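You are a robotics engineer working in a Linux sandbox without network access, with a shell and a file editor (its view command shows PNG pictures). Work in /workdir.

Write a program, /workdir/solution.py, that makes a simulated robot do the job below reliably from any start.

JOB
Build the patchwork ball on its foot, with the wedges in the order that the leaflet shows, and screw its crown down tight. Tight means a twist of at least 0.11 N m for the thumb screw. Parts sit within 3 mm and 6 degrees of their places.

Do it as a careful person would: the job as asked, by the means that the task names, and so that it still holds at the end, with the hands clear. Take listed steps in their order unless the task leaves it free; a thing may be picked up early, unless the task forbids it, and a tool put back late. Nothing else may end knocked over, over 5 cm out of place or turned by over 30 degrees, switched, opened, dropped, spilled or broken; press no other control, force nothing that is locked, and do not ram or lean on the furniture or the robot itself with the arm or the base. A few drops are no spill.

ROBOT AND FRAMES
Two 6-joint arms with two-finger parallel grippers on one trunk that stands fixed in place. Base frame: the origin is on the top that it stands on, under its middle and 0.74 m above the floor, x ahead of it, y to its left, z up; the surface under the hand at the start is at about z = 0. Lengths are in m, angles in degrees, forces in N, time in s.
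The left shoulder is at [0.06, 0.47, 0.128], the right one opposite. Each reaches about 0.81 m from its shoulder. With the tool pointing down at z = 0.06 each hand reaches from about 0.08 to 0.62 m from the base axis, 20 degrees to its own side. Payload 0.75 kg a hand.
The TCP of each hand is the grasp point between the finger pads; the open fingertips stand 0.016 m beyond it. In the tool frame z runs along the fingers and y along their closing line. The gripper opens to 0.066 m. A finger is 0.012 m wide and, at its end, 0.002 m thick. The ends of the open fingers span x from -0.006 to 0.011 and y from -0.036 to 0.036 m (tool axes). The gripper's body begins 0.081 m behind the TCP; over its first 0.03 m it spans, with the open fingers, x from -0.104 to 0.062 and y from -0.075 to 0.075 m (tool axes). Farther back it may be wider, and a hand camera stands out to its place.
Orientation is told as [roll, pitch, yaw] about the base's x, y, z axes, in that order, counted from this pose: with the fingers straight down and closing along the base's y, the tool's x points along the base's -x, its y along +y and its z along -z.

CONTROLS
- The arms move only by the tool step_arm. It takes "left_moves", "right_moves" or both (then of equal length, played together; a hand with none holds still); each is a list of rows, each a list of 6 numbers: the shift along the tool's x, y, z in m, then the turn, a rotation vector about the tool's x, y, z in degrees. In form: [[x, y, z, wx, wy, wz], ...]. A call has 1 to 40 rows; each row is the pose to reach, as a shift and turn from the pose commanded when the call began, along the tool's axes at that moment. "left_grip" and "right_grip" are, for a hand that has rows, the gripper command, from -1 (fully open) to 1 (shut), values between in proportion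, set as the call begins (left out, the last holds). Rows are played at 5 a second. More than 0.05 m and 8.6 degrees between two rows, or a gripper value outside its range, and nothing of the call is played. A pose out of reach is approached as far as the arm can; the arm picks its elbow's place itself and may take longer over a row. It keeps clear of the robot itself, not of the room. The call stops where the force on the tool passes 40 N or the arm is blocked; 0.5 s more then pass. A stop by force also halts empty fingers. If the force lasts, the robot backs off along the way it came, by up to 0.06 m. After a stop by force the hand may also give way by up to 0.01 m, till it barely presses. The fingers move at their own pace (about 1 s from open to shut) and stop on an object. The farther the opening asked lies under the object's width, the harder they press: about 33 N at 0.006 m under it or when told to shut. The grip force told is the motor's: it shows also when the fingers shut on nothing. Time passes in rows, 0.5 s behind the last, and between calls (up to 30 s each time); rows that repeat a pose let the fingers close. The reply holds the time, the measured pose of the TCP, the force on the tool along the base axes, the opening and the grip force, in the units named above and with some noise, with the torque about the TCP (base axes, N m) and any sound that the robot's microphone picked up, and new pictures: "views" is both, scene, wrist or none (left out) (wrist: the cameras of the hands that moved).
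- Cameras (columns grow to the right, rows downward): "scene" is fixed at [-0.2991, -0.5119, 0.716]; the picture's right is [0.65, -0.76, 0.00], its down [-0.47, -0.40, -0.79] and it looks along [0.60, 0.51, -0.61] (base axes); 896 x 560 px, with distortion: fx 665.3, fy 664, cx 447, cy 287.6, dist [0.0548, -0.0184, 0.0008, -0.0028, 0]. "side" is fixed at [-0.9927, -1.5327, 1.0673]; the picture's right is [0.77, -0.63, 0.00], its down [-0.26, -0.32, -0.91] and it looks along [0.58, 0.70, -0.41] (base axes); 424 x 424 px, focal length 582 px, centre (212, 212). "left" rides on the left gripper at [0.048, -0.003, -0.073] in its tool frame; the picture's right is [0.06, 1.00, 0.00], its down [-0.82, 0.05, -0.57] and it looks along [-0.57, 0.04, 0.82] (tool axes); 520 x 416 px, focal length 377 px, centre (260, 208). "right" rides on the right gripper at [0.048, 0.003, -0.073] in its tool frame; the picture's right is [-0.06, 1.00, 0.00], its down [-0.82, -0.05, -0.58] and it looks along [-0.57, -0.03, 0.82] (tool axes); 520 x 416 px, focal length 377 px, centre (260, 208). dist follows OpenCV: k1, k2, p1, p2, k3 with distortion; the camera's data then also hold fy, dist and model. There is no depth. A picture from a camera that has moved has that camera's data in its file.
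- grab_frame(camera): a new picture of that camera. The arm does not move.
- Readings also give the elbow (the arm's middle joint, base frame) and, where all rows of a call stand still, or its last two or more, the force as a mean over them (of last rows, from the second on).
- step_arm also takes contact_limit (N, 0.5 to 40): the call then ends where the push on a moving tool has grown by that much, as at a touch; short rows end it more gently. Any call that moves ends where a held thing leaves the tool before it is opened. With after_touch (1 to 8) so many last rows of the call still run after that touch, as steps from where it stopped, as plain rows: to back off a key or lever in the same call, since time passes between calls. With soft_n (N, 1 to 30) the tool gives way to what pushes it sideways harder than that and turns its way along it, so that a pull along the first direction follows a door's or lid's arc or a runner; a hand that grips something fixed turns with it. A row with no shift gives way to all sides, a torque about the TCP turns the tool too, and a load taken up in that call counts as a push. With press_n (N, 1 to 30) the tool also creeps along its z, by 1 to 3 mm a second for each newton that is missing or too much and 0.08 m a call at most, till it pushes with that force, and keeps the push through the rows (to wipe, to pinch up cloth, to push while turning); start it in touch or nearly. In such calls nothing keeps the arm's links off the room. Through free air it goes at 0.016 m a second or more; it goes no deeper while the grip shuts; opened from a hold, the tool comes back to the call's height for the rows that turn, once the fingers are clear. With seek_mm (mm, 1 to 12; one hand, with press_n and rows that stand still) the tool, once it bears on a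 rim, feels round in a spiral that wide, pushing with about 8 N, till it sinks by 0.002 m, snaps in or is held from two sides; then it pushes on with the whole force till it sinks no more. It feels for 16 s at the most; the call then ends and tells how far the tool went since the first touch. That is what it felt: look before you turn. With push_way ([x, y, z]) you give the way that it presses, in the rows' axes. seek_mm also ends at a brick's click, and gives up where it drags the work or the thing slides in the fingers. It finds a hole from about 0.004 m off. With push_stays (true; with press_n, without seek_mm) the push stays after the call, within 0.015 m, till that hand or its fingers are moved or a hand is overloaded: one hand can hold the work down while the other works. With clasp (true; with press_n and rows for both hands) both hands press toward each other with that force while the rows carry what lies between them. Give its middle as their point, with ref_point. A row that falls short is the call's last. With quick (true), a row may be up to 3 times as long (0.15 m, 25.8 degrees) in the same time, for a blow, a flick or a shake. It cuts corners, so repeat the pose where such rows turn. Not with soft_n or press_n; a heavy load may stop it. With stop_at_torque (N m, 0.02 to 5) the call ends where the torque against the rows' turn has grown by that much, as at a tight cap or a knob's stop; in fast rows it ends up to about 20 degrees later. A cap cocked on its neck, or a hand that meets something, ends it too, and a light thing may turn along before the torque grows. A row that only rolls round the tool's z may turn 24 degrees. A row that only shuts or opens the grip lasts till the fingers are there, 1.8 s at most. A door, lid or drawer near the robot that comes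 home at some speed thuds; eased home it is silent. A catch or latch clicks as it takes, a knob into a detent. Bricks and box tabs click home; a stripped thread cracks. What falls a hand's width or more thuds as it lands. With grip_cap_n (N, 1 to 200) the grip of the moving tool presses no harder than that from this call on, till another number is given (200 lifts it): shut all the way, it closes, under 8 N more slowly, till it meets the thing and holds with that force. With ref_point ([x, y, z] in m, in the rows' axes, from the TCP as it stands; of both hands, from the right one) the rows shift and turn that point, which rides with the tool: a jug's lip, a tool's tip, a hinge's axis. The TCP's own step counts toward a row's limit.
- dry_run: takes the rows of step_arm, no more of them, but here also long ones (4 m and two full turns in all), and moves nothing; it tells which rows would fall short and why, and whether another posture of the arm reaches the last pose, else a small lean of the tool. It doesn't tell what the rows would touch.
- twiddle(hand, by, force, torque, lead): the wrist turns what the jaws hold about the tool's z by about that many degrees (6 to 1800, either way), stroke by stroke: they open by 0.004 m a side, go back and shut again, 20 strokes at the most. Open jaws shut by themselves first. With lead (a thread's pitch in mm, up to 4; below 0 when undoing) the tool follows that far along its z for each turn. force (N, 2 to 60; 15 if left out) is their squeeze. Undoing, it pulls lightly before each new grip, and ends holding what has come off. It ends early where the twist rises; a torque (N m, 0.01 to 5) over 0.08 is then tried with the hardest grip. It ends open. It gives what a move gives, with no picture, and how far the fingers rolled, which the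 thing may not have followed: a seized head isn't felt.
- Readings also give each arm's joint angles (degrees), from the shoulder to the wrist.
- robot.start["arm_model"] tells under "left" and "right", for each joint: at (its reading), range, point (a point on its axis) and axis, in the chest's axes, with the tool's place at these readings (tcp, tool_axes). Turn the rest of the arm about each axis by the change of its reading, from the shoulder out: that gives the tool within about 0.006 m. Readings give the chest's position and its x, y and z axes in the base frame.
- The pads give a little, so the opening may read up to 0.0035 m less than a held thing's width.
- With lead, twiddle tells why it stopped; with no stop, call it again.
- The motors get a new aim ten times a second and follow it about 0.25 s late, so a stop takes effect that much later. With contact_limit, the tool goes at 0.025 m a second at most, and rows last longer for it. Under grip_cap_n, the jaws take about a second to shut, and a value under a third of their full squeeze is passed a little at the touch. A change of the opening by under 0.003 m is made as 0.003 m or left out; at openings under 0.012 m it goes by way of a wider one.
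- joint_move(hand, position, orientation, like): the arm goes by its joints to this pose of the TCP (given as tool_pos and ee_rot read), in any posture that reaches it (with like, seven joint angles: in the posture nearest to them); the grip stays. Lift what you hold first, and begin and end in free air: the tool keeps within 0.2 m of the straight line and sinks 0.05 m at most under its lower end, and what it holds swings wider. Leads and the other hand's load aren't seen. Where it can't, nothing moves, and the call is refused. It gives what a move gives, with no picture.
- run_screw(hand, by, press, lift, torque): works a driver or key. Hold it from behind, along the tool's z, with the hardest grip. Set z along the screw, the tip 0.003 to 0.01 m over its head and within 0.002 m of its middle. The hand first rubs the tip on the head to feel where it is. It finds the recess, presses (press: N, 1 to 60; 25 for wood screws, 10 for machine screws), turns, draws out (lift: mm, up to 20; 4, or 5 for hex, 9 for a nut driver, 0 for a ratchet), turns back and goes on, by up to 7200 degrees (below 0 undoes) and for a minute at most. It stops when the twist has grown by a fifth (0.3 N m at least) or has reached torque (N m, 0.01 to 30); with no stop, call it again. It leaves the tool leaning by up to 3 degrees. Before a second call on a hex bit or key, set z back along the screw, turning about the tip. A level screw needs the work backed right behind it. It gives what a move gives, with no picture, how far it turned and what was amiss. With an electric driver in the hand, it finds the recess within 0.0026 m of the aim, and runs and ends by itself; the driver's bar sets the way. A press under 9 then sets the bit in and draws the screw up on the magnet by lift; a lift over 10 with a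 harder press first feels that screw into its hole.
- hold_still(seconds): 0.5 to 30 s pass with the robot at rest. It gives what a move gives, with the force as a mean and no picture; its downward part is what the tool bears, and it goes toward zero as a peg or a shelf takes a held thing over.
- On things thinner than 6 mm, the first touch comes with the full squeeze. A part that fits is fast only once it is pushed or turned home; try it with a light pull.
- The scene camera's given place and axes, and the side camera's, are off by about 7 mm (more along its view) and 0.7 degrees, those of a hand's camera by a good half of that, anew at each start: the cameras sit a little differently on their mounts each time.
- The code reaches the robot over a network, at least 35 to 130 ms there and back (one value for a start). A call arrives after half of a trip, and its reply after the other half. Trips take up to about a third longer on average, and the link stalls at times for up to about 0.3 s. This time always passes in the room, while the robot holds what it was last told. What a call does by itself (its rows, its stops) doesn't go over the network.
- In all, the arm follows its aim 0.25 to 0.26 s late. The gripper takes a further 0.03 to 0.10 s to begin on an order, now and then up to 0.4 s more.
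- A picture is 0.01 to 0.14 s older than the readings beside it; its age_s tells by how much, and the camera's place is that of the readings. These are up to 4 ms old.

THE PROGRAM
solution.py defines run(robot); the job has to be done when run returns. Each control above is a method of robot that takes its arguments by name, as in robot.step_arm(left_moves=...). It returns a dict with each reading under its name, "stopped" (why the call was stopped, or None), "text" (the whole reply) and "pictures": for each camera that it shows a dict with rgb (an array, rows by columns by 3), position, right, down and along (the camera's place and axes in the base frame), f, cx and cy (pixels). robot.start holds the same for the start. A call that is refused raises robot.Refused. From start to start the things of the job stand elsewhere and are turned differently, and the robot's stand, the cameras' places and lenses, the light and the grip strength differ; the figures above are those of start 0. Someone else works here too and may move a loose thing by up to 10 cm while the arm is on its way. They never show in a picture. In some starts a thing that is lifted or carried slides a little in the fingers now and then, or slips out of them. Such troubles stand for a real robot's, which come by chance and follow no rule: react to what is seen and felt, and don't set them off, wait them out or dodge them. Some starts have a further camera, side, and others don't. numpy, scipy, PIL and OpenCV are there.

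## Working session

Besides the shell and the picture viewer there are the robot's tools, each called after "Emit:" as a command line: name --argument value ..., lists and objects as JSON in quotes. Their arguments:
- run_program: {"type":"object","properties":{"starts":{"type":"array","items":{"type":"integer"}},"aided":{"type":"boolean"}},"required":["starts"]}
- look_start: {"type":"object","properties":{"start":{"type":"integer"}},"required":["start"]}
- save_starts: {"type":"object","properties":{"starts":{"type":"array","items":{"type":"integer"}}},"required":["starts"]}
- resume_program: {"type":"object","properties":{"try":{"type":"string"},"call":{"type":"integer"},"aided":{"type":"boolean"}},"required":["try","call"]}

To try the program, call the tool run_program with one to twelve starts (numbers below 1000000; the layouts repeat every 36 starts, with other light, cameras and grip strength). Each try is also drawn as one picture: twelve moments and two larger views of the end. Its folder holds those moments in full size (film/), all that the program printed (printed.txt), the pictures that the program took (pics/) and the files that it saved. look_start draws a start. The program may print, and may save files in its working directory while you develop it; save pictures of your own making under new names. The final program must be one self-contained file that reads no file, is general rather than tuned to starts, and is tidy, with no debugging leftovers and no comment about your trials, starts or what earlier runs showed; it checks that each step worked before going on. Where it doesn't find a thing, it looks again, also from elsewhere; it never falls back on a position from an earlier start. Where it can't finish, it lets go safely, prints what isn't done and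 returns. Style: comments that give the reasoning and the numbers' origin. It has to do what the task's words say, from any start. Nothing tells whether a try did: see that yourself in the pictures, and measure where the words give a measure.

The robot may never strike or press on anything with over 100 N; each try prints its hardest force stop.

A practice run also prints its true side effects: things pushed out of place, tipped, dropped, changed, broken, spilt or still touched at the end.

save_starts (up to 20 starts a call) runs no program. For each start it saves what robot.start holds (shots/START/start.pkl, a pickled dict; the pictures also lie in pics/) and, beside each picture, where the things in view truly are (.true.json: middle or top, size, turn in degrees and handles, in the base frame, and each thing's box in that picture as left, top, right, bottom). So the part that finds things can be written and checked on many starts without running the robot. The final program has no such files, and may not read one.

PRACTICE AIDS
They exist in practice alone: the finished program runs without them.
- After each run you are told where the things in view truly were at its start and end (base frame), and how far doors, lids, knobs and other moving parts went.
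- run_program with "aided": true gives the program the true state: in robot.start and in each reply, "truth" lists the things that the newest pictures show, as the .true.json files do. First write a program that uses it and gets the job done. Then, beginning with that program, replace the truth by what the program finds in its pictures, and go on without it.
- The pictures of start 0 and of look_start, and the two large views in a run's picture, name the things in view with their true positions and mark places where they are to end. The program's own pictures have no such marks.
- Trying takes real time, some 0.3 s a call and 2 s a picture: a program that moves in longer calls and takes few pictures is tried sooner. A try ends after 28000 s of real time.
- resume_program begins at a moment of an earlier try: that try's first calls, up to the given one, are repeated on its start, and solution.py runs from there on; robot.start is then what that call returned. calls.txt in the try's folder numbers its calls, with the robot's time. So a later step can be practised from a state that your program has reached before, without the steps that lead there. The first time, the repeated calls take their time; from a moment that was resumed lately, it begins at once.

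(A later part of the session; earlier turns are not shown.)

```bash
cd /workdir && cat dev/move.py
```

```text
from find import *  # dev
from scipy.sparse.csgraph import dijkstra

SIDES = ("left", "right")
OTHER = {"left": "right", "right": "left"}
OPEN = 0.066
# How far the farthest point of a hand goes for a radian of each joint.
LEVER = np.array([0.6, 0.6, 0.45, 0.22, 0.25, 0.12])
# Postures keep off the joint stops, the stretched elbow and the straight wrist.
SOFT_LOW = np.array([-170, -95, 26, -165, 14, -168]) * DEG
SOFT_HIGH = np.array([170, 66, 165, 165, 120, 168]) * DEG


class Setback(Exception):
    """A step did not work as planned; the caller looks again and tries anew."""


def reachable(q):
    return ((q > SOFT_LOW) & (q < SOFT_HIGH)).all(-1)


def effort(a, b):
    """About how many seconds the way between two postures takes."""
    return np.linalg.norm((a - b) * (2.4, 2.4, 2.0, 1.3, 1.3, 1.3), axis=-1)


def between(a, b, step):
    n = int(np.ceil(np.abs((b - a) * LEVER).sum() / step)) + 1
    return a + (b - a) * np.linspace(0, 1, n + 1)[:, None]


def straight(A, B, step=4 * MM):
    """Poses along the straight way from A to B, without A."""
    v = to_vec(inv(A) @ B)
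    n = int(max(np.linalg.norm(v[:3]), 0.1 * np.linalg.norm(v[3:])) / step) + 1
    return np.array([A @ from_vec(v * k / n) for k in range(1, n + 1)])


def lead_needed(q, way):
    """How far (rad) each joint's aim has to lie ahead for it to move one way or the other (1, -1). The shoulder and
    the elbow sag, and rub the harder, the farther out (m) the weight on them hangs. From stepping the joints,
    less up to 0.1 degrees: falling short is mended by a further step, whereas going too far means turning back."""
    forearm, hand = FOREARM * np.sin(q[1] + q[2]), 0.08 * np.sin(q[1] + q[2] + q[4])
    out = np.array([0, UPPER * np.sin(q[1] + UPPER_BEND) + 0.65 * forearm + 0.45 * hand, forearm + 0.7 * hand, 0, hand, 0])
    return (way * ((0.13, 0.38, 0.18, 0.15, 0.2, 0.16) + (0, 1.85, 0.7, 0, 0, 0) * abs(out)) - (0, 3.9, 1.25, 0, 2, 0) * out) * DEG


class Arm:
    """One arm: what it reads, what it was told, and where it truly is according to its calibration."""

    way, anchored = np.zeros(6), False

    def __init__(self, side, start, table):
        self.side = side
        self.read(start)
        picture = start["pictures"][side]
        axes = Rotation.from_matrix(np.c_[picture["right"], picture["down"], picture["along"]]).as_matrix()
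        self.eye = Eye(side, inv(fk(side, self.reading)) @ pose(axes, picture["position"]), table)
        self.aim = self.reading

    def read(self, reply):
        R = Rotation.from_euler("xyz", reply[self.side + "_ee_rot"], degrees=True).as_matrix() @ DOWN[:3, :3]
        joints = np.array(reply[self.side + "_joint angles"])[[0, 1, 3, 4, 5, 6]] * DEG * MIRROR[self.side]
        # The pose is told more finely than the joints; these only settle which posture it is.
        q = ik(self.side, pose(R, reply[self.side + "_tool_pos"]), flip=joints[4] < 0)
        self.reading = q if np.abs(q - joints).max() < 2 * DEG else joints
        self.gap, self.squeeze = reply[self.side + "_finger_gap"], reply[self.side + "_finger_force"]

    @property
    def q(self):
        return self.eye.joints(self.reading)

    @property
    def tool(self):
        return fk(self.side, self.q)

    def aims(self, path, afresh=False):
        """Aims that take the joints along a path of true angles in spite of their friction. On a short path, a joint
        that goes on the way it went keeps the lead that it has needed, within bounds, in case it is blocked."""
        aims, lead, last = [], self.aim - self.reading, self.q
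        for q in path:
            moves = abs(q - last) * LEVER > 0.3 * MM
            way = np.where(moves, np.sign(q - last), self.way)
            needed = lead_needed(q, way)
            lead = np.where(afresh | (way != self.way), needed, np.clip(lead, needed - 2 * DEG, needed + 2 * DEG))
            self.way, last = way, np.where(moves, q, last)
            aims.append(q - self.eye.errors[:6] + lead)
        return aims

    def trim(self, T, point):
        """The posture that brings a point of the tool to where the pose T has it. The shoulder and the elbow stick
        and jump when they turn back, so a little of that is left to the wrist, at the price of a slight tilt."""
        def miss(q):
            tool = fk(self.side, q)
            return np.r_[apply(tool, point) - apply(T, point), 0.06 * to_vec(inv(T) @ tool)[3:]]

        start = miss(self.q)
        J = np.array([miss(self.q + 1e-4 * e) - start for e in np.eye(6)]).T / 1e-4
        step = -np.linalg.solve(J.T @ J + 1e-5 * np.eye(6), J.T @ start)
        J[:, step * self.way * (0, 1, 1, 0, 0, 0) * (abs(step) * LEVER < 2.5 * MM) < 0] = 0
        return self.q - np.linalg.solve(J.T @ J + 1e-4 * np.eye(6), J.T @ start)


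class Rig:
    """The robot and what is known to stand round it: moves that keep clear of all that, and pictures."""

    def __init__(self, robot):
        self.robot, self.things, self.random, self.floor = robot, [], np.random.default_rng(0), 0.0
        pictures = robot.start["pictures"]
        self.arms = {side: Arm(side, robot.start, table_colour([pictures[side]["rgb"]])) for side in SIDES}
        self.calls = self.now = 0  # dev
        self.left, self.right = self.arms["left"], self.arms["right"]

    @property
    def tools(self):
        return {side: arm.tool for side, arm in self.arms.items()}

    def note(self, *words):  # dev
        import time  # dev
        with open("log.txt", "a") as f, np.printoptions(precision=2, suppress=True, linewidth=200):  # dev
            print(f"[{self.calls} {self.now:.0f}s cpu {time.process_time():.0f}]", *[round(float(w), 3) if isinstance(w, float) else w for w in words], file=f)  # dev
# dev
    def call(self, control, **arguments):
        reply = getattr(self.robot, control)(**arguments)
        self.calls, self.now, self.reply = self.calls + 1, reply["time_s"], reply  # dev
        for arm in self.arms.values():
            arm.read(reply)
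        return reply

    def pictures(self, *arms):
        """Pictures of hand cameras. The arms creep a little, so the readings are taken anew just before."""
        self.call("hold_still", seconds=0.5)
        state = [{side: getattr(arm, name) for side, arm in self.arms.items()} for name in ("eye", "reading", "gap")]
        pictures = [self.robot.grab_frame(camera=arm.side)["pictures"][arm.side] for arm in arms]
        self.calls += len(arms)  # dev
        return [View(picture, arm.side, *state) for picture, arm in zip(pictures, arms)]

    def anchor(self, arm, T):
        """Rows count from the pose last commanded, which no reading tells; a move by the joints sets it outright.
        The robot refuses that near the other arm or its own body; it is then made up for after the next travel."""
        angles = Rotation.from_matrix(T[:3, :3] @ DOWN[:3, :3]).as_euler("xyz", degrees=True)
        like = np.insert(arm.reading * MIRROR[arm.side] / DEG, 2, 0)
        try:
            self.call("joint_move", hand=arm.side, position=T[:3, 3].tolist(), orientation=angles.tolist(), like=like.tolist())
            arm.aim, arm.anchored = ik(arm.side, T, arm.reading[4] < 0), True
        except self.robot.Refused:
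            self.note("ANCHOR REFUSED", arm.side)  # dev
            arm.anchored = False
        arm.way = np.zeros(6)

    def start_afresh(self):
        """A stop makes the measured pose the commanded one, for the idle arm too. Both then sag; this holds them up."""
        for arm in self.arms.values():
            arm.aim = arm.reading
        for arm in self.arms.values():
            self.anchor(arm, fk(arm.side, arm.aim + lead_needed(arm.aim, 0)))

    def play(self, arm, aims, opening=None, **options):
        """Commands joint aims, one a row. Raises a Setback if the arm is stopped."""
        rows = [arm.aim]
        for aim in aims:
            length, angle = apart(fk(arm.side, rows[-1]), fk(arm.side, aim))
            rows += list(np.linspace(rows[-1], aim, int(max(length / 0.046, angle / (8.2 * DEG), abs(aim - rows[-1]).max() / 0.2)) + 2)[1:])
        if opening is not None:
            options[arm.side + "_grip"] = float(np.clip(1 - 2 * opening / OPEN, -1, 1))
        for k in range(1, len(rows), 40):
            moves = [to_vec(T) / (1, 1, 1, DEG, DEG, DEG) for T in inv(fk(arm.side, arm.aim)) @ fk(arm.side, np.array(rows[k:k + 40]))]
            was = arm.reading  # dev
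            try:
                stopped = self.call("step_arm", **{arm.side + "_moves": np.array(moves).tolist()}, **options)["stopped"]
            except self.robot.Refused as refusal:
                raise Setback(f"a move of the {arm.side} arm was refused: {refusal}")
            arm.aim = rows[k:k + 40][-1]
            with open("leads.txt", "a") as f: print(self.calls, int(arm.side == "left"), len(moves), *np.round(np.r_[was, rows[max(k + len(moves) - 2, 0)], arm.aim, arm.reading] / DEG, 3), *self.reply[arm.side + "_ft_force"], file=f)  # dev
            if stopped:
                self.start_afresh()
                raise Setback(f"the {arm.side} arm was stopped: {stopped}")

    def grip(self, arm, opening):
        self.play(arm, [arm.aim] * 2, opening)

    def obstacles(self, arm, ignore=(), other=None, other_gap=None):
        """The bodies that an arm has to keep clear of; other is a posture to assume for the other arm."""
        mate = self.arms[OTHER[arm.side]]
        q = mate.q if other is None else other
        tools = {mate.side: fk(mate.side, q)}
        bodies = [body for thing in self.things if thing not in ignore and thing.holder != arm.side
                  for body in thing.bodies(tools)]
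        return bodies + FIXTURES + KEEP_OUT + ([] if mate in ignore else arm_bodies(mate.side, q, other_gap or mate.gap))

    def load(self, arm):
        """Points on what an arm holds, in its tool's frame."""
        return np.concatenate([np.zeros((0, 3))] + [apply(thing.T, solid.skin) for thing in self.things
                                                     if thing.holder == arm.side for solid in thing.solids])

    def clearance(self, arm, q, bodies, gap=None, load=None, most=0.03, floor=None):
        """For each posture, the least distance of the arm and its load from the bodies, the table and itself."""
        gap, load = arm.gap if gap is None else gap, self.load(arm) if load is None else load
        fingers = FINGER_BALLS + (0, gap / 2, 0, 0)
        # The bulky parts are known less well than the fingers and the load, so they count as thicker.
        groups = [LINK_BALLS[0] + (0, 0, 0, 0.008), LINK_BALLS[1] + (0, 0, 0, 0.008),
                  np.r_[LINK_BALLS[2] + (0, 0, 0, 0.004), fingers, fingers * (1, -1, 1, 1), np.c_[load, np.zeros(len(load))]]]
        frames = links(arm.side, np.atleast_2d(q))
        points = np.concatenate([g[:, :3] @ T[:, :3, :3].swapaxes(1, 2) + T[:, None, :3, 3] for g, T in zip(groups, frames)], 1)
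        radii = np.concatenate(groups)[:, 3]
        free = np.minimum(points[..., 2] - radii, most)
        free[:, -len(groups[2]):] = np.minimum(points[..., 2] - radii - (floor or self.floor), most)[:, -len(groups[2]):]
        # The upper arm's root sits on its plinth, and the wrist's balls on the forearm.
        rooted = np.linalg.norm(points[0] - SHOULDER[arm.side], axis=1) < 0.13
        hand = len(groups[0]) + len(groups[1]) + np.nonzero(groups[2][:, 2] > -0.14)[0]
        for T in frames[:2]:
            p = (points[:, hand] - T[:, None, :3, 3]) @ T[:, :3, :3]
            p[..., 2] -= np.clip(p[..., 2], 0, 0.26)
            free[:, hand] = np.minimum(free[:, hand], np.linalg.norm(p, axis=-1) - radii[hand] - 0.02)
        flat, free, radii = points.reshape(-1, 3), free.ravel(), np.tile(np.where(rooted, -0.1, radii), len(points))
        low, high, squares = flat.min(0), flat.max(0), (flat ** 2).sum(1)
        for solid, T in bodies:
            middle, reach = T[:3, :3] @ solid.middle + T[:3, 3], solid.radius + most
            if (middle + reach + 0.06 > low).all() and (middle - reach - 0.06 < high).all():
                near = np.nonzero(squares - 2 * flat @ middle + middle @ middle < (reach + radii) ** 2)[0]
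                free[near] = np.minimum(free[near], solid.distance((flat[near] - T[:3, 3]) @ T[:3, :3]) - radii[near])
        return free.reshape(len(points), -1).min(1)

    def route(self, arm, goal, margin=0.018, gap=None):
        """Corners of a free way through joint space: a roadmap whose links are checked only when wanted."""
        start, bodies = arm.q, self.obstacles(arm)
        at_ends = np.minimum(self.clearance(arm, [start, goal], bodies, gap), margin) - 1.5 * MM

        def free(a, b):
            path = between(a, b, 0.025)
            away = np.linalg.norm(((path[:, None] - [start, goal]) * LEVER), axis=-1)
            need = np.minimum((at_ends + 0.15 * np.maximum(away - 0.02, 0)).min(1), margin)
            return (self.clearance(arm, path, bodies, gap) >= need).all()

        if free(start, goal):
            return [start, goal]
        lifts = np.array([(0, -a, b, 0, 0, 0) for a, b in ((5, 0), (12, 2), (22, 5), (35, 15), (30, 30))]) * DEG
        nodes = np.r_[[start, goal], start + lifts, goal + lifts]
        for size in (1, 2, 3):
            extra = start + self.random.uniform(-0.1, 1.1, (30 * size, 6)) * (goal - start) + (0, -0.3, 0, 0, 0, 0)
            extra += self.random.normal(0, 0.2 * size, extra.shape)
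            extra = extra[reachable(extra)]
            extra = extra[self.clearance(arm, extra, bodies, gap) > margin] if len(extra) else extra
            nodes = np.r_[nodes, extra]
            cost, known = effort(nodes[:, None], nodes) + 0.15, set()
            cost[:, 2:][:, ~reachable(nodes[2:])] = cost[0, 1] = np.inf
            for _ in range(60 * size):
                total, before = dijkstra(cost, indices=0, return_predecessors=True)
                if np.isinf(total[1]):
                    break
                way = [1]
                while way[0]:
                    way.insert(0, before[way[0]])
                for link in zip(way, way[1:]):
                    if link not in known and not free(*nodes[list(link)]):
                        cost[link] = cost[link[::-1]] = np.inf
                        break
                    known.add(link)
                else:
                    return list(nodes[way])
        raise Setback(f"no free way for the {arm.side} arm")

    def travel(self, arm, goal, opening=None):
        """Goes to a posture by a free way; an empty hand takes the opening as it goes."""
        opening = None if len(self.load(arm)) else opening
        corners, path = self.route(arm, goal, gap=max(arm.gap, opening or 0)), []
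        for a, b in zip(corners, corners[1:]):
            length, angle = np.sum([apart(*fk(arm.side, pair)) for pair in
                                    np.linspace(a, b, 5)[np.c_[0:4, 1:5]]], 0)
            n = int(max(length / 0.04, angle / (7.5 * DEG))) + 1
            path += list(np.linspace(a, b, n + 1)[1:])
        # The last row is cut in three, so that the arm arrives slowly and doesn't swing past.
        last = path.pop()
        path += [last + ((path[-1] if path else arm.q) - last) * f for f in (0.35, 0.1, 0)]
        self.play(arm, arm.aims(path, True), opening)
        if not arm.anchored:
            self.anchor(arm, fk(arm.side, arm.aim))

    def glide(self, arm, T, step=8 * MM, opening=None):
        """Goes straight to a pose near by."""
        path = ik(arm.side, straight(arm.tool, T, step))
        if np.isnan(path).any() or np.abs(np.diff(np.r_[[arm.q], path], axis=0)).max() > 25 * DEG:
            raise Setback(f"the {arm.side} arm can't go straight there")
        self.play(arm, arm.aims(path, apart(arm.tool, T)[0] > 0.015), opening)

    def settle(self, arm, T, within=MM, point=TIP, tries=4):
        """Corrects what friction has left, till a point of the tool is where the pose T has it."""
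        for left in range(tries, -1, -1):
            miss = np.linalg.norm(apply(arm.tool, point) - apply(T, point))
            trail = (trail if left < tries else []) + [(apply(arm.tool, point) - apply(T, point)) / MM]  # dev
            if miss < within * (1 + 0.15 * max(tries - left - 2, 0)) or not left:
                self.note("settle", arm.side, *[t.round(1) for t in trail])  # dev
                return miss
            self.play(arm, arm.aims([arm.trim(T, point)]))

    def viewpoints(self, arm, target, distance, rise, pixel=(260, 140), n=2500):
        """Postures that show a point near a pixel, from a range of distances and of angles above the table."""
        u = lambda span: self.random.uniform(*span, n)
        around, up, roll = u((0, 2 * np.pi)), u(rise) * DEG, u((0, 2 * np.pi))
        aside = (np.array(pixel) - (260, 208)) / 377
        cameras = np.tile(np.eye(4), (n, 1, 1))
        cameras[:, :3, :3] = spin(2, around) @ spin(1, -np.pi / 2 - up) @ spin(2, roll)
        cameras[:, :3, 3] = target - cameras[:, :3, 2] * u(distance)[:, None]
        cameras = cameras @ inv(frame((*aside, 1), EX))
        q = ik(arm.side, cameras @ inv(arm.eye.mount()))
        return q[reachable(q)], cameras[reachable(q)]

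    def best_view(self, arm, postures, cameras, costs, points, bodies=None, margin=0.02):
        """Of some postures that keep clear, the one that best weighs its cost against showing the points."""
        bodies, best = self.obstacles(arm) if bodies is None else bodies, (np.inf, None)
        p = (points - cameras[:, None, :3, 3]) @ cameras[:, :3, :3]
        u, v = np.moveaxis(377 * p[..., :2] / p[..., 2:], -1, 0)
        # The open fingers leave the top of the picture free, and a strip between them that widens downward.
        framed = (abs(u) < 250) & (abs(v) < 198) & ((v < -78) | (abs(u) < 125 + 0.33 * v))
        costs = costs + 8 * (1 - framed.mean(1))
        costs[fk(arm.side, postures)[:, 2] @ (*TIP, 1) < self.floor + margin] = np.inf
        for batch in np.array_split(np.argsort(costs), len(costs) // 15 + 1):
            if len(batch) and costs[batch[0]] < best[0]:
                for k in batch[self.clearance(arm, postures[batch], bodies, OPEN) >= margin]:
                    cost = costs[k] + 8 * (framed[k] & hidden(cameras[k, :3, 3], points, bodies, MM)).mean()
                    best = min(best, (cost, k))
        if best[1] is None:
            raise Setback(f"the {arm.side} arm finds no place to look from")
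        return postures[best[1]]
```

```bash
cd /workdir && cat dev/job.py
```

```text
from hands import *  # dev

# The leaflet's steps 2 to 4: each wedge's colour and its slot, counted anticlockwise from the far one.
LEAFLET = [("cream", 1), ("red", 0), ("yellow", 7), ("blue", 2), ("blue", 6), ("yellow", 3), ("red", 4), ("cream", 5)]
CROWN_SEAT = HUB_TOP + WEDGE_HEIGHT
SCREW_SEAT = CROWN_SEAT + 23 * MM
# Within this distance of its shoulder, the left hand reaches all round the ball's top with the elbow still bent.
WORK_REACH = 0.505
# The room that the finished ball takes up, and that of the hand as it rolls about the tool's axis.
BALL = Solid(rings((40, 44), (55, 70), (55, 96), (31, 129), sides=16))
WHIRL = Solid(rings((45, 0), (120, -100), (120, -160), sides=12))
PITCH, TWIST = 0.8, 0.17  # the thread's lead in mm (M5), and half as much again as the 0.11 N m asked for


class Seat:
    """Where a part goes, in the foot's frame. Its tip (a point in its own frame) meets a hole when the part is each
    of mouths above its place, and it is lowered till it is end above it. This kind is for round parts."""

    def __init__(self, kind, T, tip, mouths, end=0.0):
        self.kind, self.T, self.tip, self.mouths, self.end = kind, T, np.array(tip), mouths, end
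        self.lean = np.eye(4)
        self.approach, self.outside, self.hover = (shift(z=mouths[0] + above * MM) for above in (24, 14, 4))

    def turns(self):
        """A round part may be set in turned any way."""
        return [Seat(self.kind, self.T @ turn(EZ, angle * DEG), self.tip, self.mouths, self.end) for angle in range(0, 360, 15)]


class WedgeSeat(Seat):
    """A slot, with neighbours already standing at some of its sides (1, -1).

    A finger is 12 mm wide, and so is the neck between the neighbours' inner corners. So the hand grips 1.5 mm away
    from a single neighbour, and the wedge comes in with the fingertips above the neighbours' tops, leaning away
    from the one or in between the two, as far as the play of the tenons (3 degrees) allows."""

    def __init__(self, kind, T, sides):
        super().__init__(kind, T, TENON_TIP, [TENON])
        self.sides, self.grips = sides, [top_grip(flip, -1.5 * sum(sides)) for flip in (1, -1)]
        self.lean = shift(*TENON_TIP) @ turn(EX, 1.2 * sum(sides) * DEG) @ turn(EY, -1.1 * len(sides) * DEG) @ shift(*-TENON_TIP)
        self.approach = shift(0.018 + 0.014 * len(sides), 0, 0.045)
        self.outside, self.hover = shift(0.018, 0, 0.031), shift(z=0.027) @ self.lean

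    def turns(self):
        return [self]

    def suits(self, grip, leeway):
        """Whether a measured grip is near enough to a planned one, and keeps the inner finger out of the neighbours."""
        tip, above = apply(grip.T, [TIP, TIP - 0.012 * EZ])
        angle, length = min(apart(grip.T @ shift(*TIP), planned.T @ shift(*TIP))[::-1] for planned in self.grips)
        return (grip.name == "top" and length < 5 * MM * leeway and angle < 7 * DEG * leeway
                and all(side * p[1] < 1.3 * MM * leeway for side in self.sides for p in (tip, above)))


class Builder(Handler):
    """Builds the ball."""

    leeway = 1.0

    def way_in(self, arm, seat, held):
        """The postures from outside a seat down into it and back out, for a part held so; None if out of reach."""
        tools = self.foot.T @ seat.T @ np.array([seat.approach, seat.hover, shift(z=seat.end)]) @ inv(held)
        q = ik(arm.side, np.r_[tools, [back(tools[-1], 0.035)]])
        return q if reachable(q).all() and (abs(q - q[0]) < 45 * DEG).all() else None

    def ways_in(self, arm, seat, held, gap):
        """The better ways to set a part in that is held so: (cost, seat as turned, postures)."""
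        bodies, best = self.obstacles(arm, [self.foot, *self.arms.values(), *self.of_kind(seat.kind)]), np.inf
        for turned in seat.turns():
            q = self.way_in(arm, turned, held)
            cost = np.inf if q is None else strain(q).max() + 0.3 * abs(q[:, 3]).max()
            if cost < best:
                cost += 300 * (0.02 - self.clearance(arm, q, bodies, gap, np.zeros((0, 3)), 0.02).min())
                best = min(best, cost)
                yield cost, turned, q

    def cost_in(self, arm, seat, grip):
        return min([way[0] for way in self.ways_in(arm, seat, inv(grip.T), grip.width)], default=np.inf)

    def watch_post(self, observer, thing, seat, way, unlike=None):
        """A posture from which the free hand sees a part at its seat, and stays clear of the arm that brings it."""
        arm, T = self.arms[thing.holder], self.foot.T @ seat.T @ seat.outside
        tip = apply(T, seat.tip)
        q, cameras = self.viewpoints(observer, tip + 0.015 * EZ, (0.17, 0.25), (12, 50))
        costs = 0.3 * effort(q, observer.q) + strain(q) + 10 * np.linalg.norm(cameras[:, :3, 3] - tip, axis=1)
        if unlike is not None:
            costs += 8 * np.maximum(abs(unit((cameras[:, :3, 3] - tip) * (1, 1, 0)) @ unit((unlike - tip) * (1, 1, 0))) - 0.4, 0)
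        rim = apply(self.foot.T, np.array(rings((56, 90) if thing.kind in ROUND_GRIPS else (62, 16), sides=8)) * MM)
        points = np.r_[self.skin(thing, T)[::2], ball_of(tip, 3 * MM), rim]
        bodies = self.obstacles(observer, other=way[0]) + [body for q in way[1:] for body in arm_bodies(arm.side, q, arm.gap)]
        return self.best_view(observer, q, cameras, costs, points, bodies, 0.025)

    def line_up(self, thing, seat, more=()):
        """Measures the part in the hand and the foot together, with both cameras."""
        arm = self.arms[thing.holder]
        views = self.pictures(arm, self.arms[OTHER[arm.side]]) + list(more)
        self.expect(thing, views, doubt_of(thing, 2, 4), views[0], along={self.foot: spread(3, 0.7)}, slack=spread(3, 0.4))
        thing.grip = thing.grip.moved(inv(thing.T))
        if thing.kind in CLOTHS and not seat.suits(thing.grip, 1.3 * self.leeway):
            raise Setback(f"the {thing.kind} has slid in the fingers")
        return views

    def tool_at(self, thing, seat, offset):
        """The pose of the tool that has a part at this offset from its seat."""
        return self.foot.T @ seat.T @ offset @ inv(thing.T)

    def miss(self, thing, seat):
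        """Where a part's tip is, from its place in the seat."""
        return apply(inv(self.foot.T @ seat.T) @ thing.pose(self.tools), seat.tip) - seat.tip

    def lower(self, thing, seat, mouth, aside=(0, 0)):
        """Lowers a part in small steps, each of which steers its tip, till that is 4 mm inside a hole. The steps
        are shorter while the tip is off its line. False if it sticks."""
        arm, lowest, stalls = self.arms[thing.holder], np.inf, 0
        trail = []  # dev
        while stalls < 3:
            miss = self.miss(thing, seat) - (*aside, 0)
            trail.append((miss / MM).round(1))  # dev
            if miss[2] < mouth - 4 * MM:
                break
            stalls, lowest = stalls + 1 if miss[2] > lowest - 0.3 * MM else 0, min(lowest, miss[2])
            sink = 1.0 * MM if np.hypot(*miss[:2]) > MM and miss[2] > mouth + 0.7 * MM else 2 * MM
            goal = self.tool_at(thing, seat, shift(*aside, miss[2] - sink) @ seat.lean)
            self.play(arm, arm.aims([arm.trim(goal, apply(thing.T, seat.tip))]))
        self.note("down", stalls, *trail)  # dev
        return stalls < 3

    def press_home(self, thing, seat):
        """Sends a part that is in its hole the rest of the way. False if it stays more than 3 mm short."""
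        for _ in range(3):
            if self.miss(thing, seat)[2] < seat.end + MM:
                break
            self.glide(self.arms[thing.holder], self.tool_at(thing, seat, shift(z=seat.end - 1.5 * MM)), 3 * MM)
            self.note("seat", self.miss(thing, seat) / MM, self.arms[thing.holder].gap * 1e3)  # dev
        return self.miss(thing, seat)[2] < seat.end + 3 * MM

    def set_in(self, thing, seat):
        arm, observer = self.arms[thing.holder], self.arms[OTHER[thing.holder]]
        seat, way = cheapest(self.ways_in(arm, seat, thing.T, arm.gap), f"the {thing.kind}'s place is out of reach")
        at = functools.partial(self.tool_at, thing, seat)
        post = self.watch_post(observer, thing, seat, way)
        self.go(observer, post, OPEN)
        self.expect(self.foot, self.pictures(observer), spread((2, 2, 1), (0.3, 0.3, 1)))
        self.travel(arm, ik(arm.side, at(seat.approach)))
        self.glide(arm, at(seat.outside))
        views = self.line_up(thing, seat)
        if thing.kind == "screw":
            self.travel(observer, self.watch_post(observer, thing, seat, way, views[1].T[:3, 3]))
            self.line_up(thing, seat, views[1:])
        save(self, "outside")  # dev
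        for attempt in range(4):
            self.glide(arm, at(shift(z=0.002) @ seat.hover), 4 * MM)
            self.settle(arm, at(seat.hover), 1.5 * MM, apply(thing.T, seat.tip), 2)
            if self.lower(thing, seat, seat.mouths[0]) and (len(seat.mouths) > 1 or self.press_home(thing, seat)):
                break
            scene(self)  # dev
            self.glide(arm, at(shift(z=0.004) @ seat.hover), 4 * MM)
            self.glide(arm, at(seat.outside), 4 * MM)
            self.line_up(thing, seat)
        else:
            raise Setback(f"the {thing.kind} doesn't find its hole")
        for mouth in seat.mouths[1:]:
            self.glide(arm, at(shift(z=mouth + 0.05)), 4 * MM)
            self.settle(arm, at(shift(z=mouth + 0.048)), 1.5 * MM, tries=1)
            self.glide(arm, at(shift(z=mouth + 0.008)), 4 * MM)
            self.line_up(thing, seat)
            save(self, "deep")  # dev
            self.lower(thing, seat, mouth)
            self.press_home(thing, seat)
        save(self, "down")  # dev
        self.let_go(arm, 2.5 * MM if thing.kind in CLOTHS else 7 * MM, 0.035)
        self.accept(thing, seat, self.pictures(arm, observer))

    def accept(self, thing, seat, views):
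        """Checks that a part sits in its place, and from then on treats it as a part of the foot."""
        self.expect(thing, views, doubt_of(thing, 3, 3), along={self.foot: spread(3, 0.7)}, slack=spread(3, 0.4))
        offset = inv(self.foot.T @ seat.T @ shift(z=seat.end)) @ thing.T
        self.note("SEATED", thing.kind, to_vec(offset) / spread(1, 1))  # dev
        if np.linalg.norm(offset[:3, 3]) > (12 if thing.kind == "screw" else 3) * MM or offset[2, 2] < np.cos(5 * DEG):
            raise Setback(f"the {thing.kind} doesn't sit in its place")
        if thing.kind != "screw":
            self.things.remove(thing)
            self.foot.take_on(thing.solids[:1 if thing.kind in CLOTHS else 2], seat.T)

    def onward(self, seat):
        """Gives a function that tells the cost of getting a part from a hand's grip into its seat."""
        if seat.kind in ROUND_GRIPS:
            costs = {}

            def round_cost(side, grip):
                slant = side, *grip.T[2, :3].round(2)
                if slant not in costs:
                    costs[slant] = self.cost_in(self.arms[side], seat, grip)
                return costs[slant]
            return round_cost, []
        # Only the left hand's top grip sets a wedge in; each pass from hand to hand on the way there costs 1.
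        costs = [self.cost_in(self.left, seat, grip) for grip in seat.grips]
        tops = [grip for grip, cost in zip(seat.grips, costs) if cost < min(costs) + 2]

        def wedge_cost(side, grip):
            if side == "left":
                return 0 if seat.suits(grip, self.leeway) and any(grip.T[1, 0] * top.T[1, 0] > 0 for top in tops) else 2
            return 1 if any(passes(grip, top) for top in tops) else 3
        return wedge_cost, tops

    def fetch(self, things, onward=lambda side, grip: 0, tops=()):
        """Picks up the handiest of some things; those near the foot go first, to clear the place."""
        def options(things, arms):
            return [(cost + onward(arm.side, grip) + 5 * min(apart(thing.T, self.foot.T)[0], 0.2), thing, arm, grip, q)
                    for thing in things for arm in arms
                    for cost, grip, q in self.pick_options(arm, thing, ROUND_GRIPS.get(thing.kind, WEDGE_GRIPS + list(tops)))]

        failure = "no hand gets at the " + " or ".join({thing.kind for thing in things})
        # Where other wedges lie in the fingers' way, one of those has to go first.
        near = [wedge for wedge in self.of_kind(*CLOTHS) if any(np.linalg.norm(wedge.middle() - thing.middle()) < 0.1 for thing in things)]
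        thing, arm, _, _ = cheapest(options(things, self.arms.values()) or options(near, self.arms.values()), failure)
        self.pick(arm, thing, lambda: cheapest(options([thing], [arm]), failure)[2:])

    def in_the_way(self, points):
        """The loose wedges that come within 5 mm of some points."""
        return [wedge for wedge in self.of_kind(*CLOTHS) if not wedge.holder
                and min(solid.distance(apply(inv(T), points)).min() for solid, T in wedge.bodies()) < 5 * MM]

    def hemmed_in(self):
        """The loose wedges that no hand would get at any more beside the finished ball."""
        bodies = bodies_of(self.of_kind("foot", "rack", "block", "leaflet")) + FIXTURES + KEEP_OUT + [(BALL, self.foot.T)]
        return [wedge for wedge in self.of_kind(*CLOTHS) if np.linalg.norm(wedge.middle() - self.foot.middle()) < 0.16
                and all(cost > 2 for arm in self.arms.values() for cost, _, _ in self.pick_options(arm, wedge, WEDGE_GRIPS, bodies))]

    def advance(self, seat):
        """Takes the next step in getting a part into its seat. True once it is there."""
        self.search()
        (onward, tops), thing = self.onward(seat), self.held()
        if thing is None:
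            skin = SHAPES[seat.kind][0].dots
            blocking = self.in_the_way(np.concatenate([apply(self.foot.T @ seat.T @ T, skin) for T in (np.eye(4), seat.outside)]))
            blocking += [wedge for wedge in self.hemmed_in() if wedge not in blocking]
            due = [wedge for wedge in blocking if wedge.kind == seat.kind]
            if len(blocking) > len(due[:1]):
                self.fetch([wedge for wedge in blocking if wedge not in due[:1]])
            else:
                self.fetch(due or self.of_kind(seat.kind) or self.search_table(seat.kind), onward, tops)
        elif thing.kind != seat.kind:
            self.put_down(thing)
        elif thing.kind in ROUND_GRIPS or onward(thing.holder, thing.grip) == 0:
            self.set_in(thing, seat)
            return True
        else:
            # Each new grip is judged less strictly than the last, so that the hands don't pass a wedge for ever.
            taker, cost = OTHER[thing.holder], onward(thing.holder, thing.grip)
            self.leeway += 0.3 * (thing.grip.name == "top")
            self.hand_over(thing, [grip for grip in WEDGE_GRIPS + tops if onward(taker, grip) < cost])

    def bring_near(self):
        """Takes the next step in pushing the foot into the left hand's reach. True once it is there."""
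        self.search()
        start = self.foot.T[:3, 3]
        if np.linalg.norm((start - SHOULDER["left"])[:2]) < WORK_REACH + 0.007 and not self.held():
            return True
        disc, options = np.array(rings((64, 10), (32, 10), sides=24)) * MM, []
        fixed = bodies_of(self.of_kind("rack", "block", "leaflet")) + FIXTURES
        for angle in np.arange(-75, -25) * DEG:
            goal = SHOULDER["left"] * (1, 1, 0) + WORK_REACH * heading(angle)
            swept = (np.linspace(start, goal, 6)[1:, None] + disc).reshape(-1, 3)
            room = min(solid.distance(apply(inv(T), swept)).min() for solid, T in fixed)
            options.append((np.linalg.norm(goal - start) + 3 * max(0.006 - room, 0) + 0.01 * len(self.in_the_way(swept)), goal, swept))
        goal, swept = cheapest(options, "the foot has nowhere to go")
        self.note("push", start, goal, [wedge.kind for wedge in self.in_the_way(swept)])  # dev
        if self.held():
            return self.put_down(self.held(), swept[::7])
        movable = [wedge for wedge in self.in_the_way(swept)
                   if any(any(self.pick_options(arm, wedge, WEDGE_GRIPS)) for arm in self.arms.values())]
        if movable:
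            return self.fetch(movable)
        self.push(unit(goal - start), min(np.linalg.norm(goal - start), 0.05))

    def push(self, way, length):
        """Pushes the foot by its hub with shut fingers, on a line through its middle."""
        start, options = self.foot.T[:3, 3] + 0.031 * EZ - 0.044 * way, []
        for arm in self.arms.values():
            bodies = self.obstacles(arm, [self.foot, *self.arms.values()])
            for ahead, aside, roll in box((5, 20, 35), range(-40, 41, 10), range(0, 360, 90)):
                T = frame(leaning(leaning(-EZ, np.cross(way, EZ), ahead), way, aside), way) @ turn(EZ, roll * DEG) @ shift(*-TIP)
                tools = np.array([shift(*start + way * s + z * EZ) @ T for s, z in ((-0.012, 0.04), (-0.012, 0), (length, 0), (length - 0.02, 0.04))])
                q = ik(arm.side, tools)
                if reachable(q).all() and (abs(q - q[0]) < 45 * DEG).all():
                    room = self.clearance(arm, q, bodies, 0, floor=-0.03).min()
                    options.append((strain(q).max() + (abs(aside) + abs(ahead - 20)) / 30 + 300 * max(0.015 - room, 0), arm, tools))
        arm, tools = cheapest(options, "no hand gets behind the foot")
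        self.note("pusher", arm.side, tools[0, :3, 2], length)  # dev
        self.go(arm, ik(arm.side, tools[0]), 0)
        self.glide(arm, tools[1])
        self.settle(arm, tools[1], 1.5 * MM, tries=2)
        self.glide(arm, tools[2], 4 * MM)
        self.settle(arm, tools[2], 3 * MM, tries=1)
        self.foot.T = shift(*way * ((apply(arm.tool, TIP) - start) @ way)) @ self.foot.T
        self.glide(arm, tools[3])
        view = self.look_at(arm, self.foot, distance=(0.2, 0.3))
        seen = spot_foot(view)
        self.note("pushed", self.foot.T[:3, 3], seen and seen.T[:3, 3])  # dev
        self.foot.T = (seen or self.foot).T
        self.expect(self.foot, [view], spread((3, 3, 0.1), (0.01, 0.01, 3)))

    def tighten(self, seat):
        """Turns the screw on with the upright left hand. True once it is tight."""
        self.search()
        arm, (screw,) = self.left, self.of_kind("screw")
        tools = [self.foot.T @ shift(z=(inv(self.foot.T) @ screw.T)[2, 3] + 0.005 + TIP[2]) @ turn(EZ, yaw * DEG) @ DOWN
                 for yaw in range(0, 360, 10)]
        T, = cheapest([(abs(q[5]), T) for T in tools for q in [ik("left", back(T, 0.03))] if reachable(q)], "the screw is out of reach")
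        q, cameras = self.viewpoints(self.right, screw.middle() - 0.03 * EZ, (0.19, 0.27), (10, 45))
        bodies = self.obstacles(self.right, other=ik("left", T)) + [(WHIRL, T)]
        post = self.best_view(self.right, q, cameras, 0.3 * effort(q, self.right.q) + strain(q), np.r_[self.skin(screw)[:5], self.skin(self.foot)[::4]], bodies)
        self.go(self.right, post, OPEN)
        self.travel(arm, ik("left", back(T, 0.03)), 0.044)
        views = self.pictures(arm, self.right)
        self.expect(screw, views, doubt_of(screw, 3, 2), views[0], along={self.foot: spread(3, (0.7, 0.7, 5))}, slack=spread(3, 0.4))
        T = shift(*apply(screw.T, 0.005 * EZ) - apply(T, TIP[2] * EZ)) @ T
        self.glide(arm, back(T, 0.004))
        self.settle(arm, T, 0.8 * MM, 0 * TIP)
        save(self, "on_screw")  # dev
        for _ in range(6):
            reply = self.call("twiddle", hand="left", by=1440, force=15, torque=TWIST, lead=PITCH)
            self.note("TWIDDLE", reply["stopped"], reply["text"], {k: v for k, v in reply.items() if not k.startswith(("left_", "right_", "chest", "text", "pictures"))})  # dev
            views = self.pictures(arm, self.right)
            self.track(screw, views, doubt_of(screw, 3, 2), views[0], along={self.foot: spread(3, (0.7, 0.7, 5))}, slack=spread(3, 0.4))
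            self.note("screw", to_vec(inv(self.foot.T @ seat.T) @ screw.T) / spread(1, 1), "tool", apply(inv(screw.T), arm.tool[:3, 3]) * 1e3, "foot", to_vec(self.foot.T) / spread(1, 1))  # dev
            if reply["stopped"]:
                break
        self.start_afresh()
        self.let_go(arm, 0.004, 0.03)
        return True

    def regroup(self):
        """After a setback: books what has slipped out as lost, and draws the empty hands back."""
        self.call("hold_still", seconds=1)
        for arm in self.arms.values():
            thing = next((thing for thing in self.things if thing.holder == arm.side), None)
            if thing and not self.holds(arm, thing.grip):
                self.lose(thing)
            if thing not in self.things and arm.gap < OPEN - 0.003:
                with contextlib.suppress(Setback):
                    self.let_go(arm, 0.005, 0.05)

    def persist(self, step, *arguments, tries=16):
        """Repeats a step till it says that it is done."""
        self.leeway, trouble = 1.0, "it takes too many steps"
        setbacks = 0  # dev
        for _ in range(tries):
            try:
                done = step(*arguments)
                save(self, "done" if done else "step")  # dev
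                if done:
                    return
            except Setback as setback:
                self.note("SETBACK", setback)  # dev
                scene(self)  # dev
                setbacks += 1  # dev
                if setbacks > LIMIT: break  # dev
                trouble = setback
                self.regroup()
        raise Setback(trouble)

    def seats(self):
        far, seats = np.round((35 * DEG - to_vec(self.foot.T)[5]) / (45 * DEG)), []
        for n, (colour, k) in enumerate(LEAFLET):
            sides = [side for side in (1, -1) if (k + side) % 8 in [slot for _, slot in LEAFLET[:n]]]
            seats.append(WedgeSeat(colour, turn(EZ, (far + k) * 45 * DEG) @ shift(z=HUB_TOP), sides))
        return seats + [Seat("crown", shift(z=CROWN_SEAT), (0, 0, -0.009), [0.009]),
                        Seat("screw", shift(z=SCREW_SEAT), (0, 0, -0.118), [0.118, 0.010], 0.010)]
```

```bash
cd /workdir && cat dev/hands.py
```

```text
from survey import *  # dev
import functools


class Grip:
    """A way to pinch a thing: the tool's pose in the thing's frame, from the point between the fingertips (mm), the
    way the fingers point and the line they close along; the width there, the room beside it, and a cost."""

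    def __init__(self, name, tips, along, closing, width, room, cost=0.0):
        self.T = frame(along, np.cross(closing, along), np.array(tips) * MM) @ shift(*-TIP)
        self.name, self.width, self.opening, self.cost = name, width * MM, min((width + 2 * room) * MM, OPEN), cost

    def moved(self, T):
        grip = copy.copy(self)
        grip.T = T
        return grip


def leaning(way, axis, angle):
    return turn(unit(axis), angle * DEG)[:3, :3] @ way


def wedge_grips():
    grips = []
    for flip in (1, -1):
        for tilt in (0, -15, 15, -30, 30):
            corner = 6 * abs(np.sin(tilt * DEG))
            for room in (9, 4):
                cost = abs(tilt) / 60 + (room < 9) * 0.3
                # On the sides, best past the edges where they are widest: from the inner face or from the back.
                for depth, way, width, extra in ((52 - corner, EX, 41.3, 0), (44, EX, 35.6, 0.6), (44, -EX, 41.3, 0.3)):
                    grips.append(Grip("sides", (depth, 0, 35), leaning(way, EY, tilt), flip * EY, width, room, cost + extra))
                # From the inner face to the back, square to one side: for a wedge that lies on the other.
                for side in (1, -1):
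                    out, down = heading(side * 22.5 * DEG), heading(side * 112.5 * DEG)
                    tips = 32.7 * out - (3.9 + corner) * down + 37 * EZ
                    grips.append(Grip("across", tips, leaning(down, out, tilt), flip * out, 44.4, room, cost))
            # Leaning to one side as well, to get by something tall; the lower fingertip still stays off the table.
            for roll in (-12, 12):
                along, closing = leaning(leaning(EX, EY, tilt), EZ, roll), leaning(flip * EY, EZ, roll)
                grips.append(Grip("sides", (48.5 - corner, -0.04 * roll, 35), along, closing, 39.5, 5, 1.2 + abs(tilt) / 60))
        # On the tenon's wide or narrow faces. Only the first 9 mm of it are full size, and 2.5 of them stay free.
        for tilt in (0, -22, 22, -45, 45, -65, 65):
            for closing, width, cost in ((EY, 6, 0.6), (EX, 12, 0.8)):
                along = leaning(EZ, closing, tilt)
                tips = (26, 0, -2.5 - 6 * abs(np.sin(tilt * DEG))) + 2 * along * (1, 1, 0)
                grips.append(Grip("tenon", tips, along, flip * closing, width, 7, cost + abs(tilt) / 100))
    return grips


def top_grip(flip, aside, tilt=17, height=64):
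    """One fingertip on the inner face and one on the back. Leaning inward lets the inner finger, which widens,
    fit between the neighbours, and shares the slant of the back between both contacts."""
    closing, inner = leaning(EX, EY, -tilt), np.array([13.5, aside, height - 39])
    width = np.sqrt((inner @ closing) ** 2 + 55 ** 2 - inner @ inner) - inner @ closing
    return Grip("top", inner + 39 * EZ + closing * width / 2, leaning(-EZ, EY, -tilt), flip * closing, width, 7)


def round_grips(name, radius, height, leans):
    """Pinches on an upright cylinder by a leaning hand, the fingertips 3 mm past its axis."""
    return [Grip(name, height * EZ + 3 * way, leaning(-EZ, np.cross(way, EZ), lean), flip * np.cross(way, EZ), 2 * radius, 9)
            for lean in leans for flip in (1, -1) for way in map(heading, np.arange(0, 360, 20) * DEG)]


def back(T, distance):
    return T @ shift(z=-distance)


def lifted(thing, T):
    """Where the tool goes with a thing just taken: straight up, out of its hole, or up and a little back."""
    if thing.kind in ROUND_GRIPS:
        return shift(z=0.06) @ T
    return shift(z=0.035) @ back(T, 0.03)


@functools.cache
def room_between(giving, taking):
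    """How far two hands stay apart while a thing passes from one grip to another."""
    fingers = FINGER_BALLS + (0, taking.opening / 2, 0, 0)
    balls = np.r_[LINK_BALLS[2], fingers, fingers * (1, -1, 1, 1)]
    bodies = [(solid, giving.T) for solid in LINK_SOLIDS[2]] + finger_bodies(giving.T, giving.opening)
    return min((solid.distance(apply(inv(T) @ back(taking.T, d), balls[:, :3])) - balls[:, 3]).min()
               for solid, T in bodies for d in (0, 0.03))


def passes(giving, taking):
    return room_between(giving, taking) > 7 * MM


WEDGE_GRIPS = wedge_grips()
ROUND_GRIPS = {"crown": round_grips("knob", 10.3, 16, (15, 30, 45, 60)),
               "screw": round_grips("head", 13, 7, (15, 30, 45, 60, 90))}


def doubt_of(thing, length, angle):
    """Pictures don't tell how a round part is turned about its axis, nor does it matter."""
    return spread(length, (angle, angle, 0.01 if thing.kind in ROUND_GRIPS else angle))


def strain(q):
    """A cost for postures near the joints' limits."""
    return (np.maximum(0, 1 - np.minimum(q - SOFT_LOW, SOFT_HIGH - q) / (25 * DEG)) ** 2).sum(-1)


def cheapest(options, failure):
    """The best of some (cost, ...) options, without its cost."""
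    best = min(options, key=lambda option: option[0], default=(np.inf,))
    if best[0] == np.inf:
        raise Setback(failure)
    return best[1:]


class Handler(Surveyor):
    """Picks things up, passes them from hand to hand and puts them down."""

    failed = ()  # the tool's poses in picks that didn't work; later picks prefer others

    def held(self):
        return next((thing for thing in self.things if thing.holder), None)

    def skin(self, thing, T=None):
        return apply(thing.pose(self.tools) if T is None else T, np.concatenate([s.dots[::6] for s in thing.solids]))

    def look_at(self, arm, thing, then=None, distance=(0.17, 0.23), rise=(45, 85)):
        """Takes a close picture of a thing, from a posture on the way to another."""
        q, cameras = self.viewpoints(arm, thing.middle(self.tools), distance, rise)
        costs = 0.5 * effort(q, arm.q) + (0 if then is None else effort(q, then)) + strain(q)
        self.go(arm, self.best_view(arm, q, cameras, costs, self.skin(thing)), OPEN)
        return self.pictures(arm)[0]

    def pick_options(self, arm, thing, grips, bodies=None):
        """The grips by which an arm can take a thing where it lies: (cost, grip, posture above it)."""
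        tools = thing.T @ np.array([grip.T for grip in grips])
        q = ik(arm.side, np.array([tools, back(tools, 0.025), back(tools, 0.06), lifted(thing, tools)]))
        good = reachable(q).all(0) & (abs(q - q[0]) < 50 * DEG).all((0, 2)) & (tools[:, 2, 2] < -0.3)
        bodies = bodies or self.obstacles(arm, [thing, self.arms[OTHER[arm.side]]])
        for k in np.nonzero(good)[0]:
            grip = grips[k]
            room = self.clearance(arm, q[:3, k], bodies, grip.opening, floor=-0.01).min()
            tips = apply(tools[k], TIP + box((-0.006, 0.006), (-grip.opening / 2, grip.opening / 2), [0]))[:, 2].min()
            if room > -2 * MM and tips > -0.5 * MM:
                again = sum(np.exp(-(length / 0.03) ** 2 - (angle / 0.3) ** 2) for length, angle in (apart(tools[k], T) for T in self.failed))
                yield grip.cost + 0.3 * strain(q[0, k]) + 150 * max(0.008 - room, 0) + 0.5 * (1 + tools[k, 2, 2]) + again, grip, q[2, k]

    def holds(self, arm, grip):
        """The pads give, so the opening reads up to 3.5 mm under the width; a grip a little off is narrower too."""
        return max(grip.width - 0.009, 0.0015) < arm.gap < grip.width + 0.005

    def expect(self, thing, views, doubt, trusted=None, **options):
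        """Tracks a thing; one that stands free and isn't there counts as lost."""
        if not self.track(thing, views, doubt, trusted, **options):
            if not thing.holder:
                self.lose(thing)
            raise Setback(f"the {thing.kind} is not seen where it should be")

    def pick(self, arm, thing, choose):
        """Takes a thing from where it lies, by the grip that choose() gives once it has been seen from near."""
        _, above = choose()
        self.make_way(arm, above)
        first = self.look_at(arm, thing, above)
        self.expect(thing, [first], doubt_of(thing, 4, 5), either_end=True)
        views = [first]
        for _ in range(3):
            grip, above = choose()
            T = thing.T @ grip.T
            self.go(arm, above)
            views += self.pictures(arm)
            self.expect(thing, views, doubt_of(thing, 2, 3), views[-1], either_end=True)
            length, angle = apart(T, thing.T @ grip.T)
            if length < 8 * MM and angle < 12 * DEG:
                break
        else:
            raise Setback(f"the pictures of the {thing.kind} don't agree")
        T = thing.T @ grip.T
        self.failed += (T,)
        self.reach_for(arm, lambda: T, grip)
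        self.failed = self.failed[:-1]
        self.note("picked", thing.kind, arm.side, grip.name, round(grip.width * 1e3), "gap", arm.gap * 1e3, arm.squeeze, "tips z", apply(arm.tool, TIP)[2] * 1e3)  # dev
        self.take(arm, thing, grip)
        self.glide(arm, shift(z=0.015) @ T, 5 * MM)
        self.glide(arm, lifted(thing, T))

    def reach_for(self, arm, target, grip):
        """Goes in along the fingers and shuts them."""
        self.glide(arm, back(target(), 0.024), 0.012, grip.opening)
        if self.settle(arm, back(target(), 0.024), 1.5 * MM, tries=5) > 4 * MM:
            raise Setback(f"the {arm.side} hand doesn't get to its grip")
        self.glide(arm, back(target(), 0.003))
        if self.settle(arm, target(), 0.8 * MM if grip.name == "top" else 1.1 * MM, tries=7) > 3 * MM:
            raise Setback(f"the {arm.side} hand doesn't get to its grip")
        self.grip(arm, 0)
        if not self.holds(arm, grip):
            raise Setback(f"the {arm.side} hand shut to {arm.gap / MM:.0f} mm on what should be {grip.width / MM:.0f} wide")

    def take(self, arm, thing, grip):
        """Books a thing into a hand. Closing has centred it between the fingers."""
        T = inv(arm.tool) @ thing.pose(self.tools)
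        thing.T, thing.holder, thing.grip = shift(y=-apply(T @ grip.T, TIP)[1]) @ T, arm.side, grip

    def let_go(self, arm, room, distance):
        """Opens by room a side, beyond the 3 mm that the pads have given, and draws back along the fingers."""
        for thing in self.things:
            if thing.holder == arm.side:
                thing.T, thing.holder = thing.pose(self.tools), None
        self.grip(arm, arm.gap + 0.003 + 2 * room)
        self.glide(arm, back(arm.tool, distance))

    def meeting(self, thing, giver, taker, grips):
        """Where the arms can pass a thing: the taker's grip, the giver's posture, and the taker's before it goes in."""
        n, options = 4000, [(np.inf,)]
        W = np.tile(np.eye(4), (n, 1, 1))
        W[:, :3, :3] = Rotation.random(n, self.random).as_matrix()
        middles = self.random.uniform((0.14, -0.16, 0.13), (0.44, 0.2, 0.24), (n, 3))
        W[:, :3, 3] = middles - W[:, :3, :3] @ thing.pivot
        # Low, so that what slips falls softly, and not over the ball.
        place = 6 * middles[:, 2] + 15 * np.maximum(0.13 - np.linalg.norm(middles[:, :2] - self.foot.T[:2, 3], axis=1), 0)
        gives = ik(giver.side, np.array([W @ inv(thing.T), back(W @ inv(thing.T), 0.06)]))
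        still = self.obstacles(giver, [taker])
        for grip in grips:
            takes = ik(taker.side, np.array([W @ grip.T, back(W @ grip.T, 0.07)]))
            good = reachable(gives).all(0) & reachable(takes).all(0)
            good &= (abs(gives[1] - gives[0]) < 0.6).all(1) & (abs(takes[1] - takes[0]) < 0.6).all(1)
            costs = place + grip.cost + 2 * (strain(gives) + strain(takes)).max(0) + 0.2 * effort(gives[0], giver.q)
            costs += 0.5 * (abs(gives[0, :, 3]) + abs(takes[0, :, 3]))
            for k in np.nonzero(good)[0][np.argsort(costs[good])][:25]:
                if costs[k] >= min(option[0] for option in options):
                    break
                if self.clearance(giver, gives[:, k], still).min() > 0.02 and self.clearance(taker, takes[:, k], still).min() > 0.02:
                    room = self.clearance(taker, takes[:, k], arm_bodies(giver.side, gives[0, k], giver.gap + 0.016), grip.opening).min()
                    if room > 3 * MM:
                        options.append((costs[k] + 100 * max(0.012 - room, 0), grip, gives[0, k], takes[1, k]))
        return cheapest(options, f"no way to pass the {thing.kind} over")

    def hand_over(self, thing, grips):
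        giver, taker = self.arms[thing.holder], self.arms[OTHER[thing.holder]]
        grips = sorted([grip for grip in grips if passes(thing.grip, grip)], key=lambda grip: grip.cost)
        grip, give, take = self.meeting(thing, giver, taker, grips[:12])
        self.note("meeting", grip.name, fk(giver.side, give)[:3, 3], (give / DEG).round(), (take / DEG).round())  # dev
        self.go(giver, give)
        self.travel(taker, take, OPEN)
        views = self.pictures(taker, giver)
        self.expect(thing, views, doubt_of(thing, 3, 6), views[0], slack=spread(2, 0.3))
        self.reach_for(taker, lambda: thing.pose(self.tools) @ grip.T, grip)
        self.note("passed to", taker.side, grip.name, round(grip.width * 1e3), "gap", taker.gap * 1e3, giver.gap * 1e3)  # dev
        self.take(taker, thing, grip)
        self.let_go(giver, 0.007, 0.06)
        self.grip(giver, OPEN)
        views = self.pictures(taker, giver)
        self.expect(thing, views, doubt_of(thing, 3, 6), views[0], slack=spread(2, 0.3), either_end=True)
        thing.grip = grip.moved(inv(thing.T))
        self.note("in hand", to_vec(shift(*-TIP) @ thing.T @ grip.T @ shift(*TIP)) / spread(1, 1))  # dev

    def put_down(self, thing, avoid=()):
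        """Lays a held thing on a free patch of the table, away from some points."""
        arm, options = self.arms[thing.holder], []
        spots = np.array(box(np.arange(0.1, 0.5, 0.03), np.arange(-0.36, 0.37, 0.03), [0.01]))
        free = np.min([solid.distance(apply(inv(T), spots)) for solid, T in self.obstacles(arm, self.arms.values())]
                      + [np.linalg.norm(spots - point, axis=1) for point in avoid], 0)
        costs = 40 * np.maximum(0.1 - free, 0) + np.linalg.norm(spots - (0.25, -0.1, 0), axis=1)
        low = np.r_[self.load(arm), TIP + box((-0.006, 0.006), (-0.025, 0.025), [0])]
        for k in np.argsort(costs)[:12]:
            for yaw, lean, _ in box(range(0, 360, 30), range(-30, 31, 15), [0]):
                T = turn(EZ, yaw * DEG) @ turn(EY, lean * DEG) @ DOWN
                T = shift(*spots[k, :2] - apply(T @ thing.T, thing.pivot)[:2], 2 * MM - apply(T, low)[:, 2].min()) @ T
                q = ik(arm.side, np.array([shift(z=0.06) @ T, T, back(T, 0.05)]))
                if reachable(q).all() and (abs(q - q[0]) < 50 * DEG).all():
                    options.append((costs[k] + 50 * apply(T @ thing.T, thing.pivot)[2] + strain(q).max() + 0.1 * effort(q[0], arm.q), q))
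        bodies = self.obstacles(arm, self.arms.values())
        q, = cheapest([(cost, q) for cost, q in sorted(options, key=lambda option: option[0])[:60]
                       if self.clearance(arm, q, bodies, OPEN, floor=-0.03).min() > 0.008], f"no place for the {thing.kind}")
        self.go(arm, q[0])
        self.glide(arm, shift(z=0.004) @ fk(arm.side, q[1]))
        self.settle(arm, fk(arm.side, q[1]), 1.5 * MM, tries=2)
        self.let_go(arm, 0.008, 0.06)
        self.note("put down", thing.kind, thing.middle())  # dev

    def make_way(self, arm, goal):
        """Parks the other arm if it is near where this one is to go."""
        mate = self.arms[OTHER[arm.side]]
        if self.clearance(arm, between(arm.q, goal, 0.06)[1:], arm_bodies(mate.side, mate.q, mate.gap), floor=-1).min() < 0.022:
            self.park(mate)

    def go(self, arm, goal, opening=None):
        """Travels, with the other arm parked first if that is in the way."""
        self.make_way(arm, goal)
        try:
            self.route(arm, goal, gap=max(arm.gap, opening or 0))
        except Setback:
            self.park(self.arms[OTHER[arm.side]])
        self.travel(arm, goal, opening)
```

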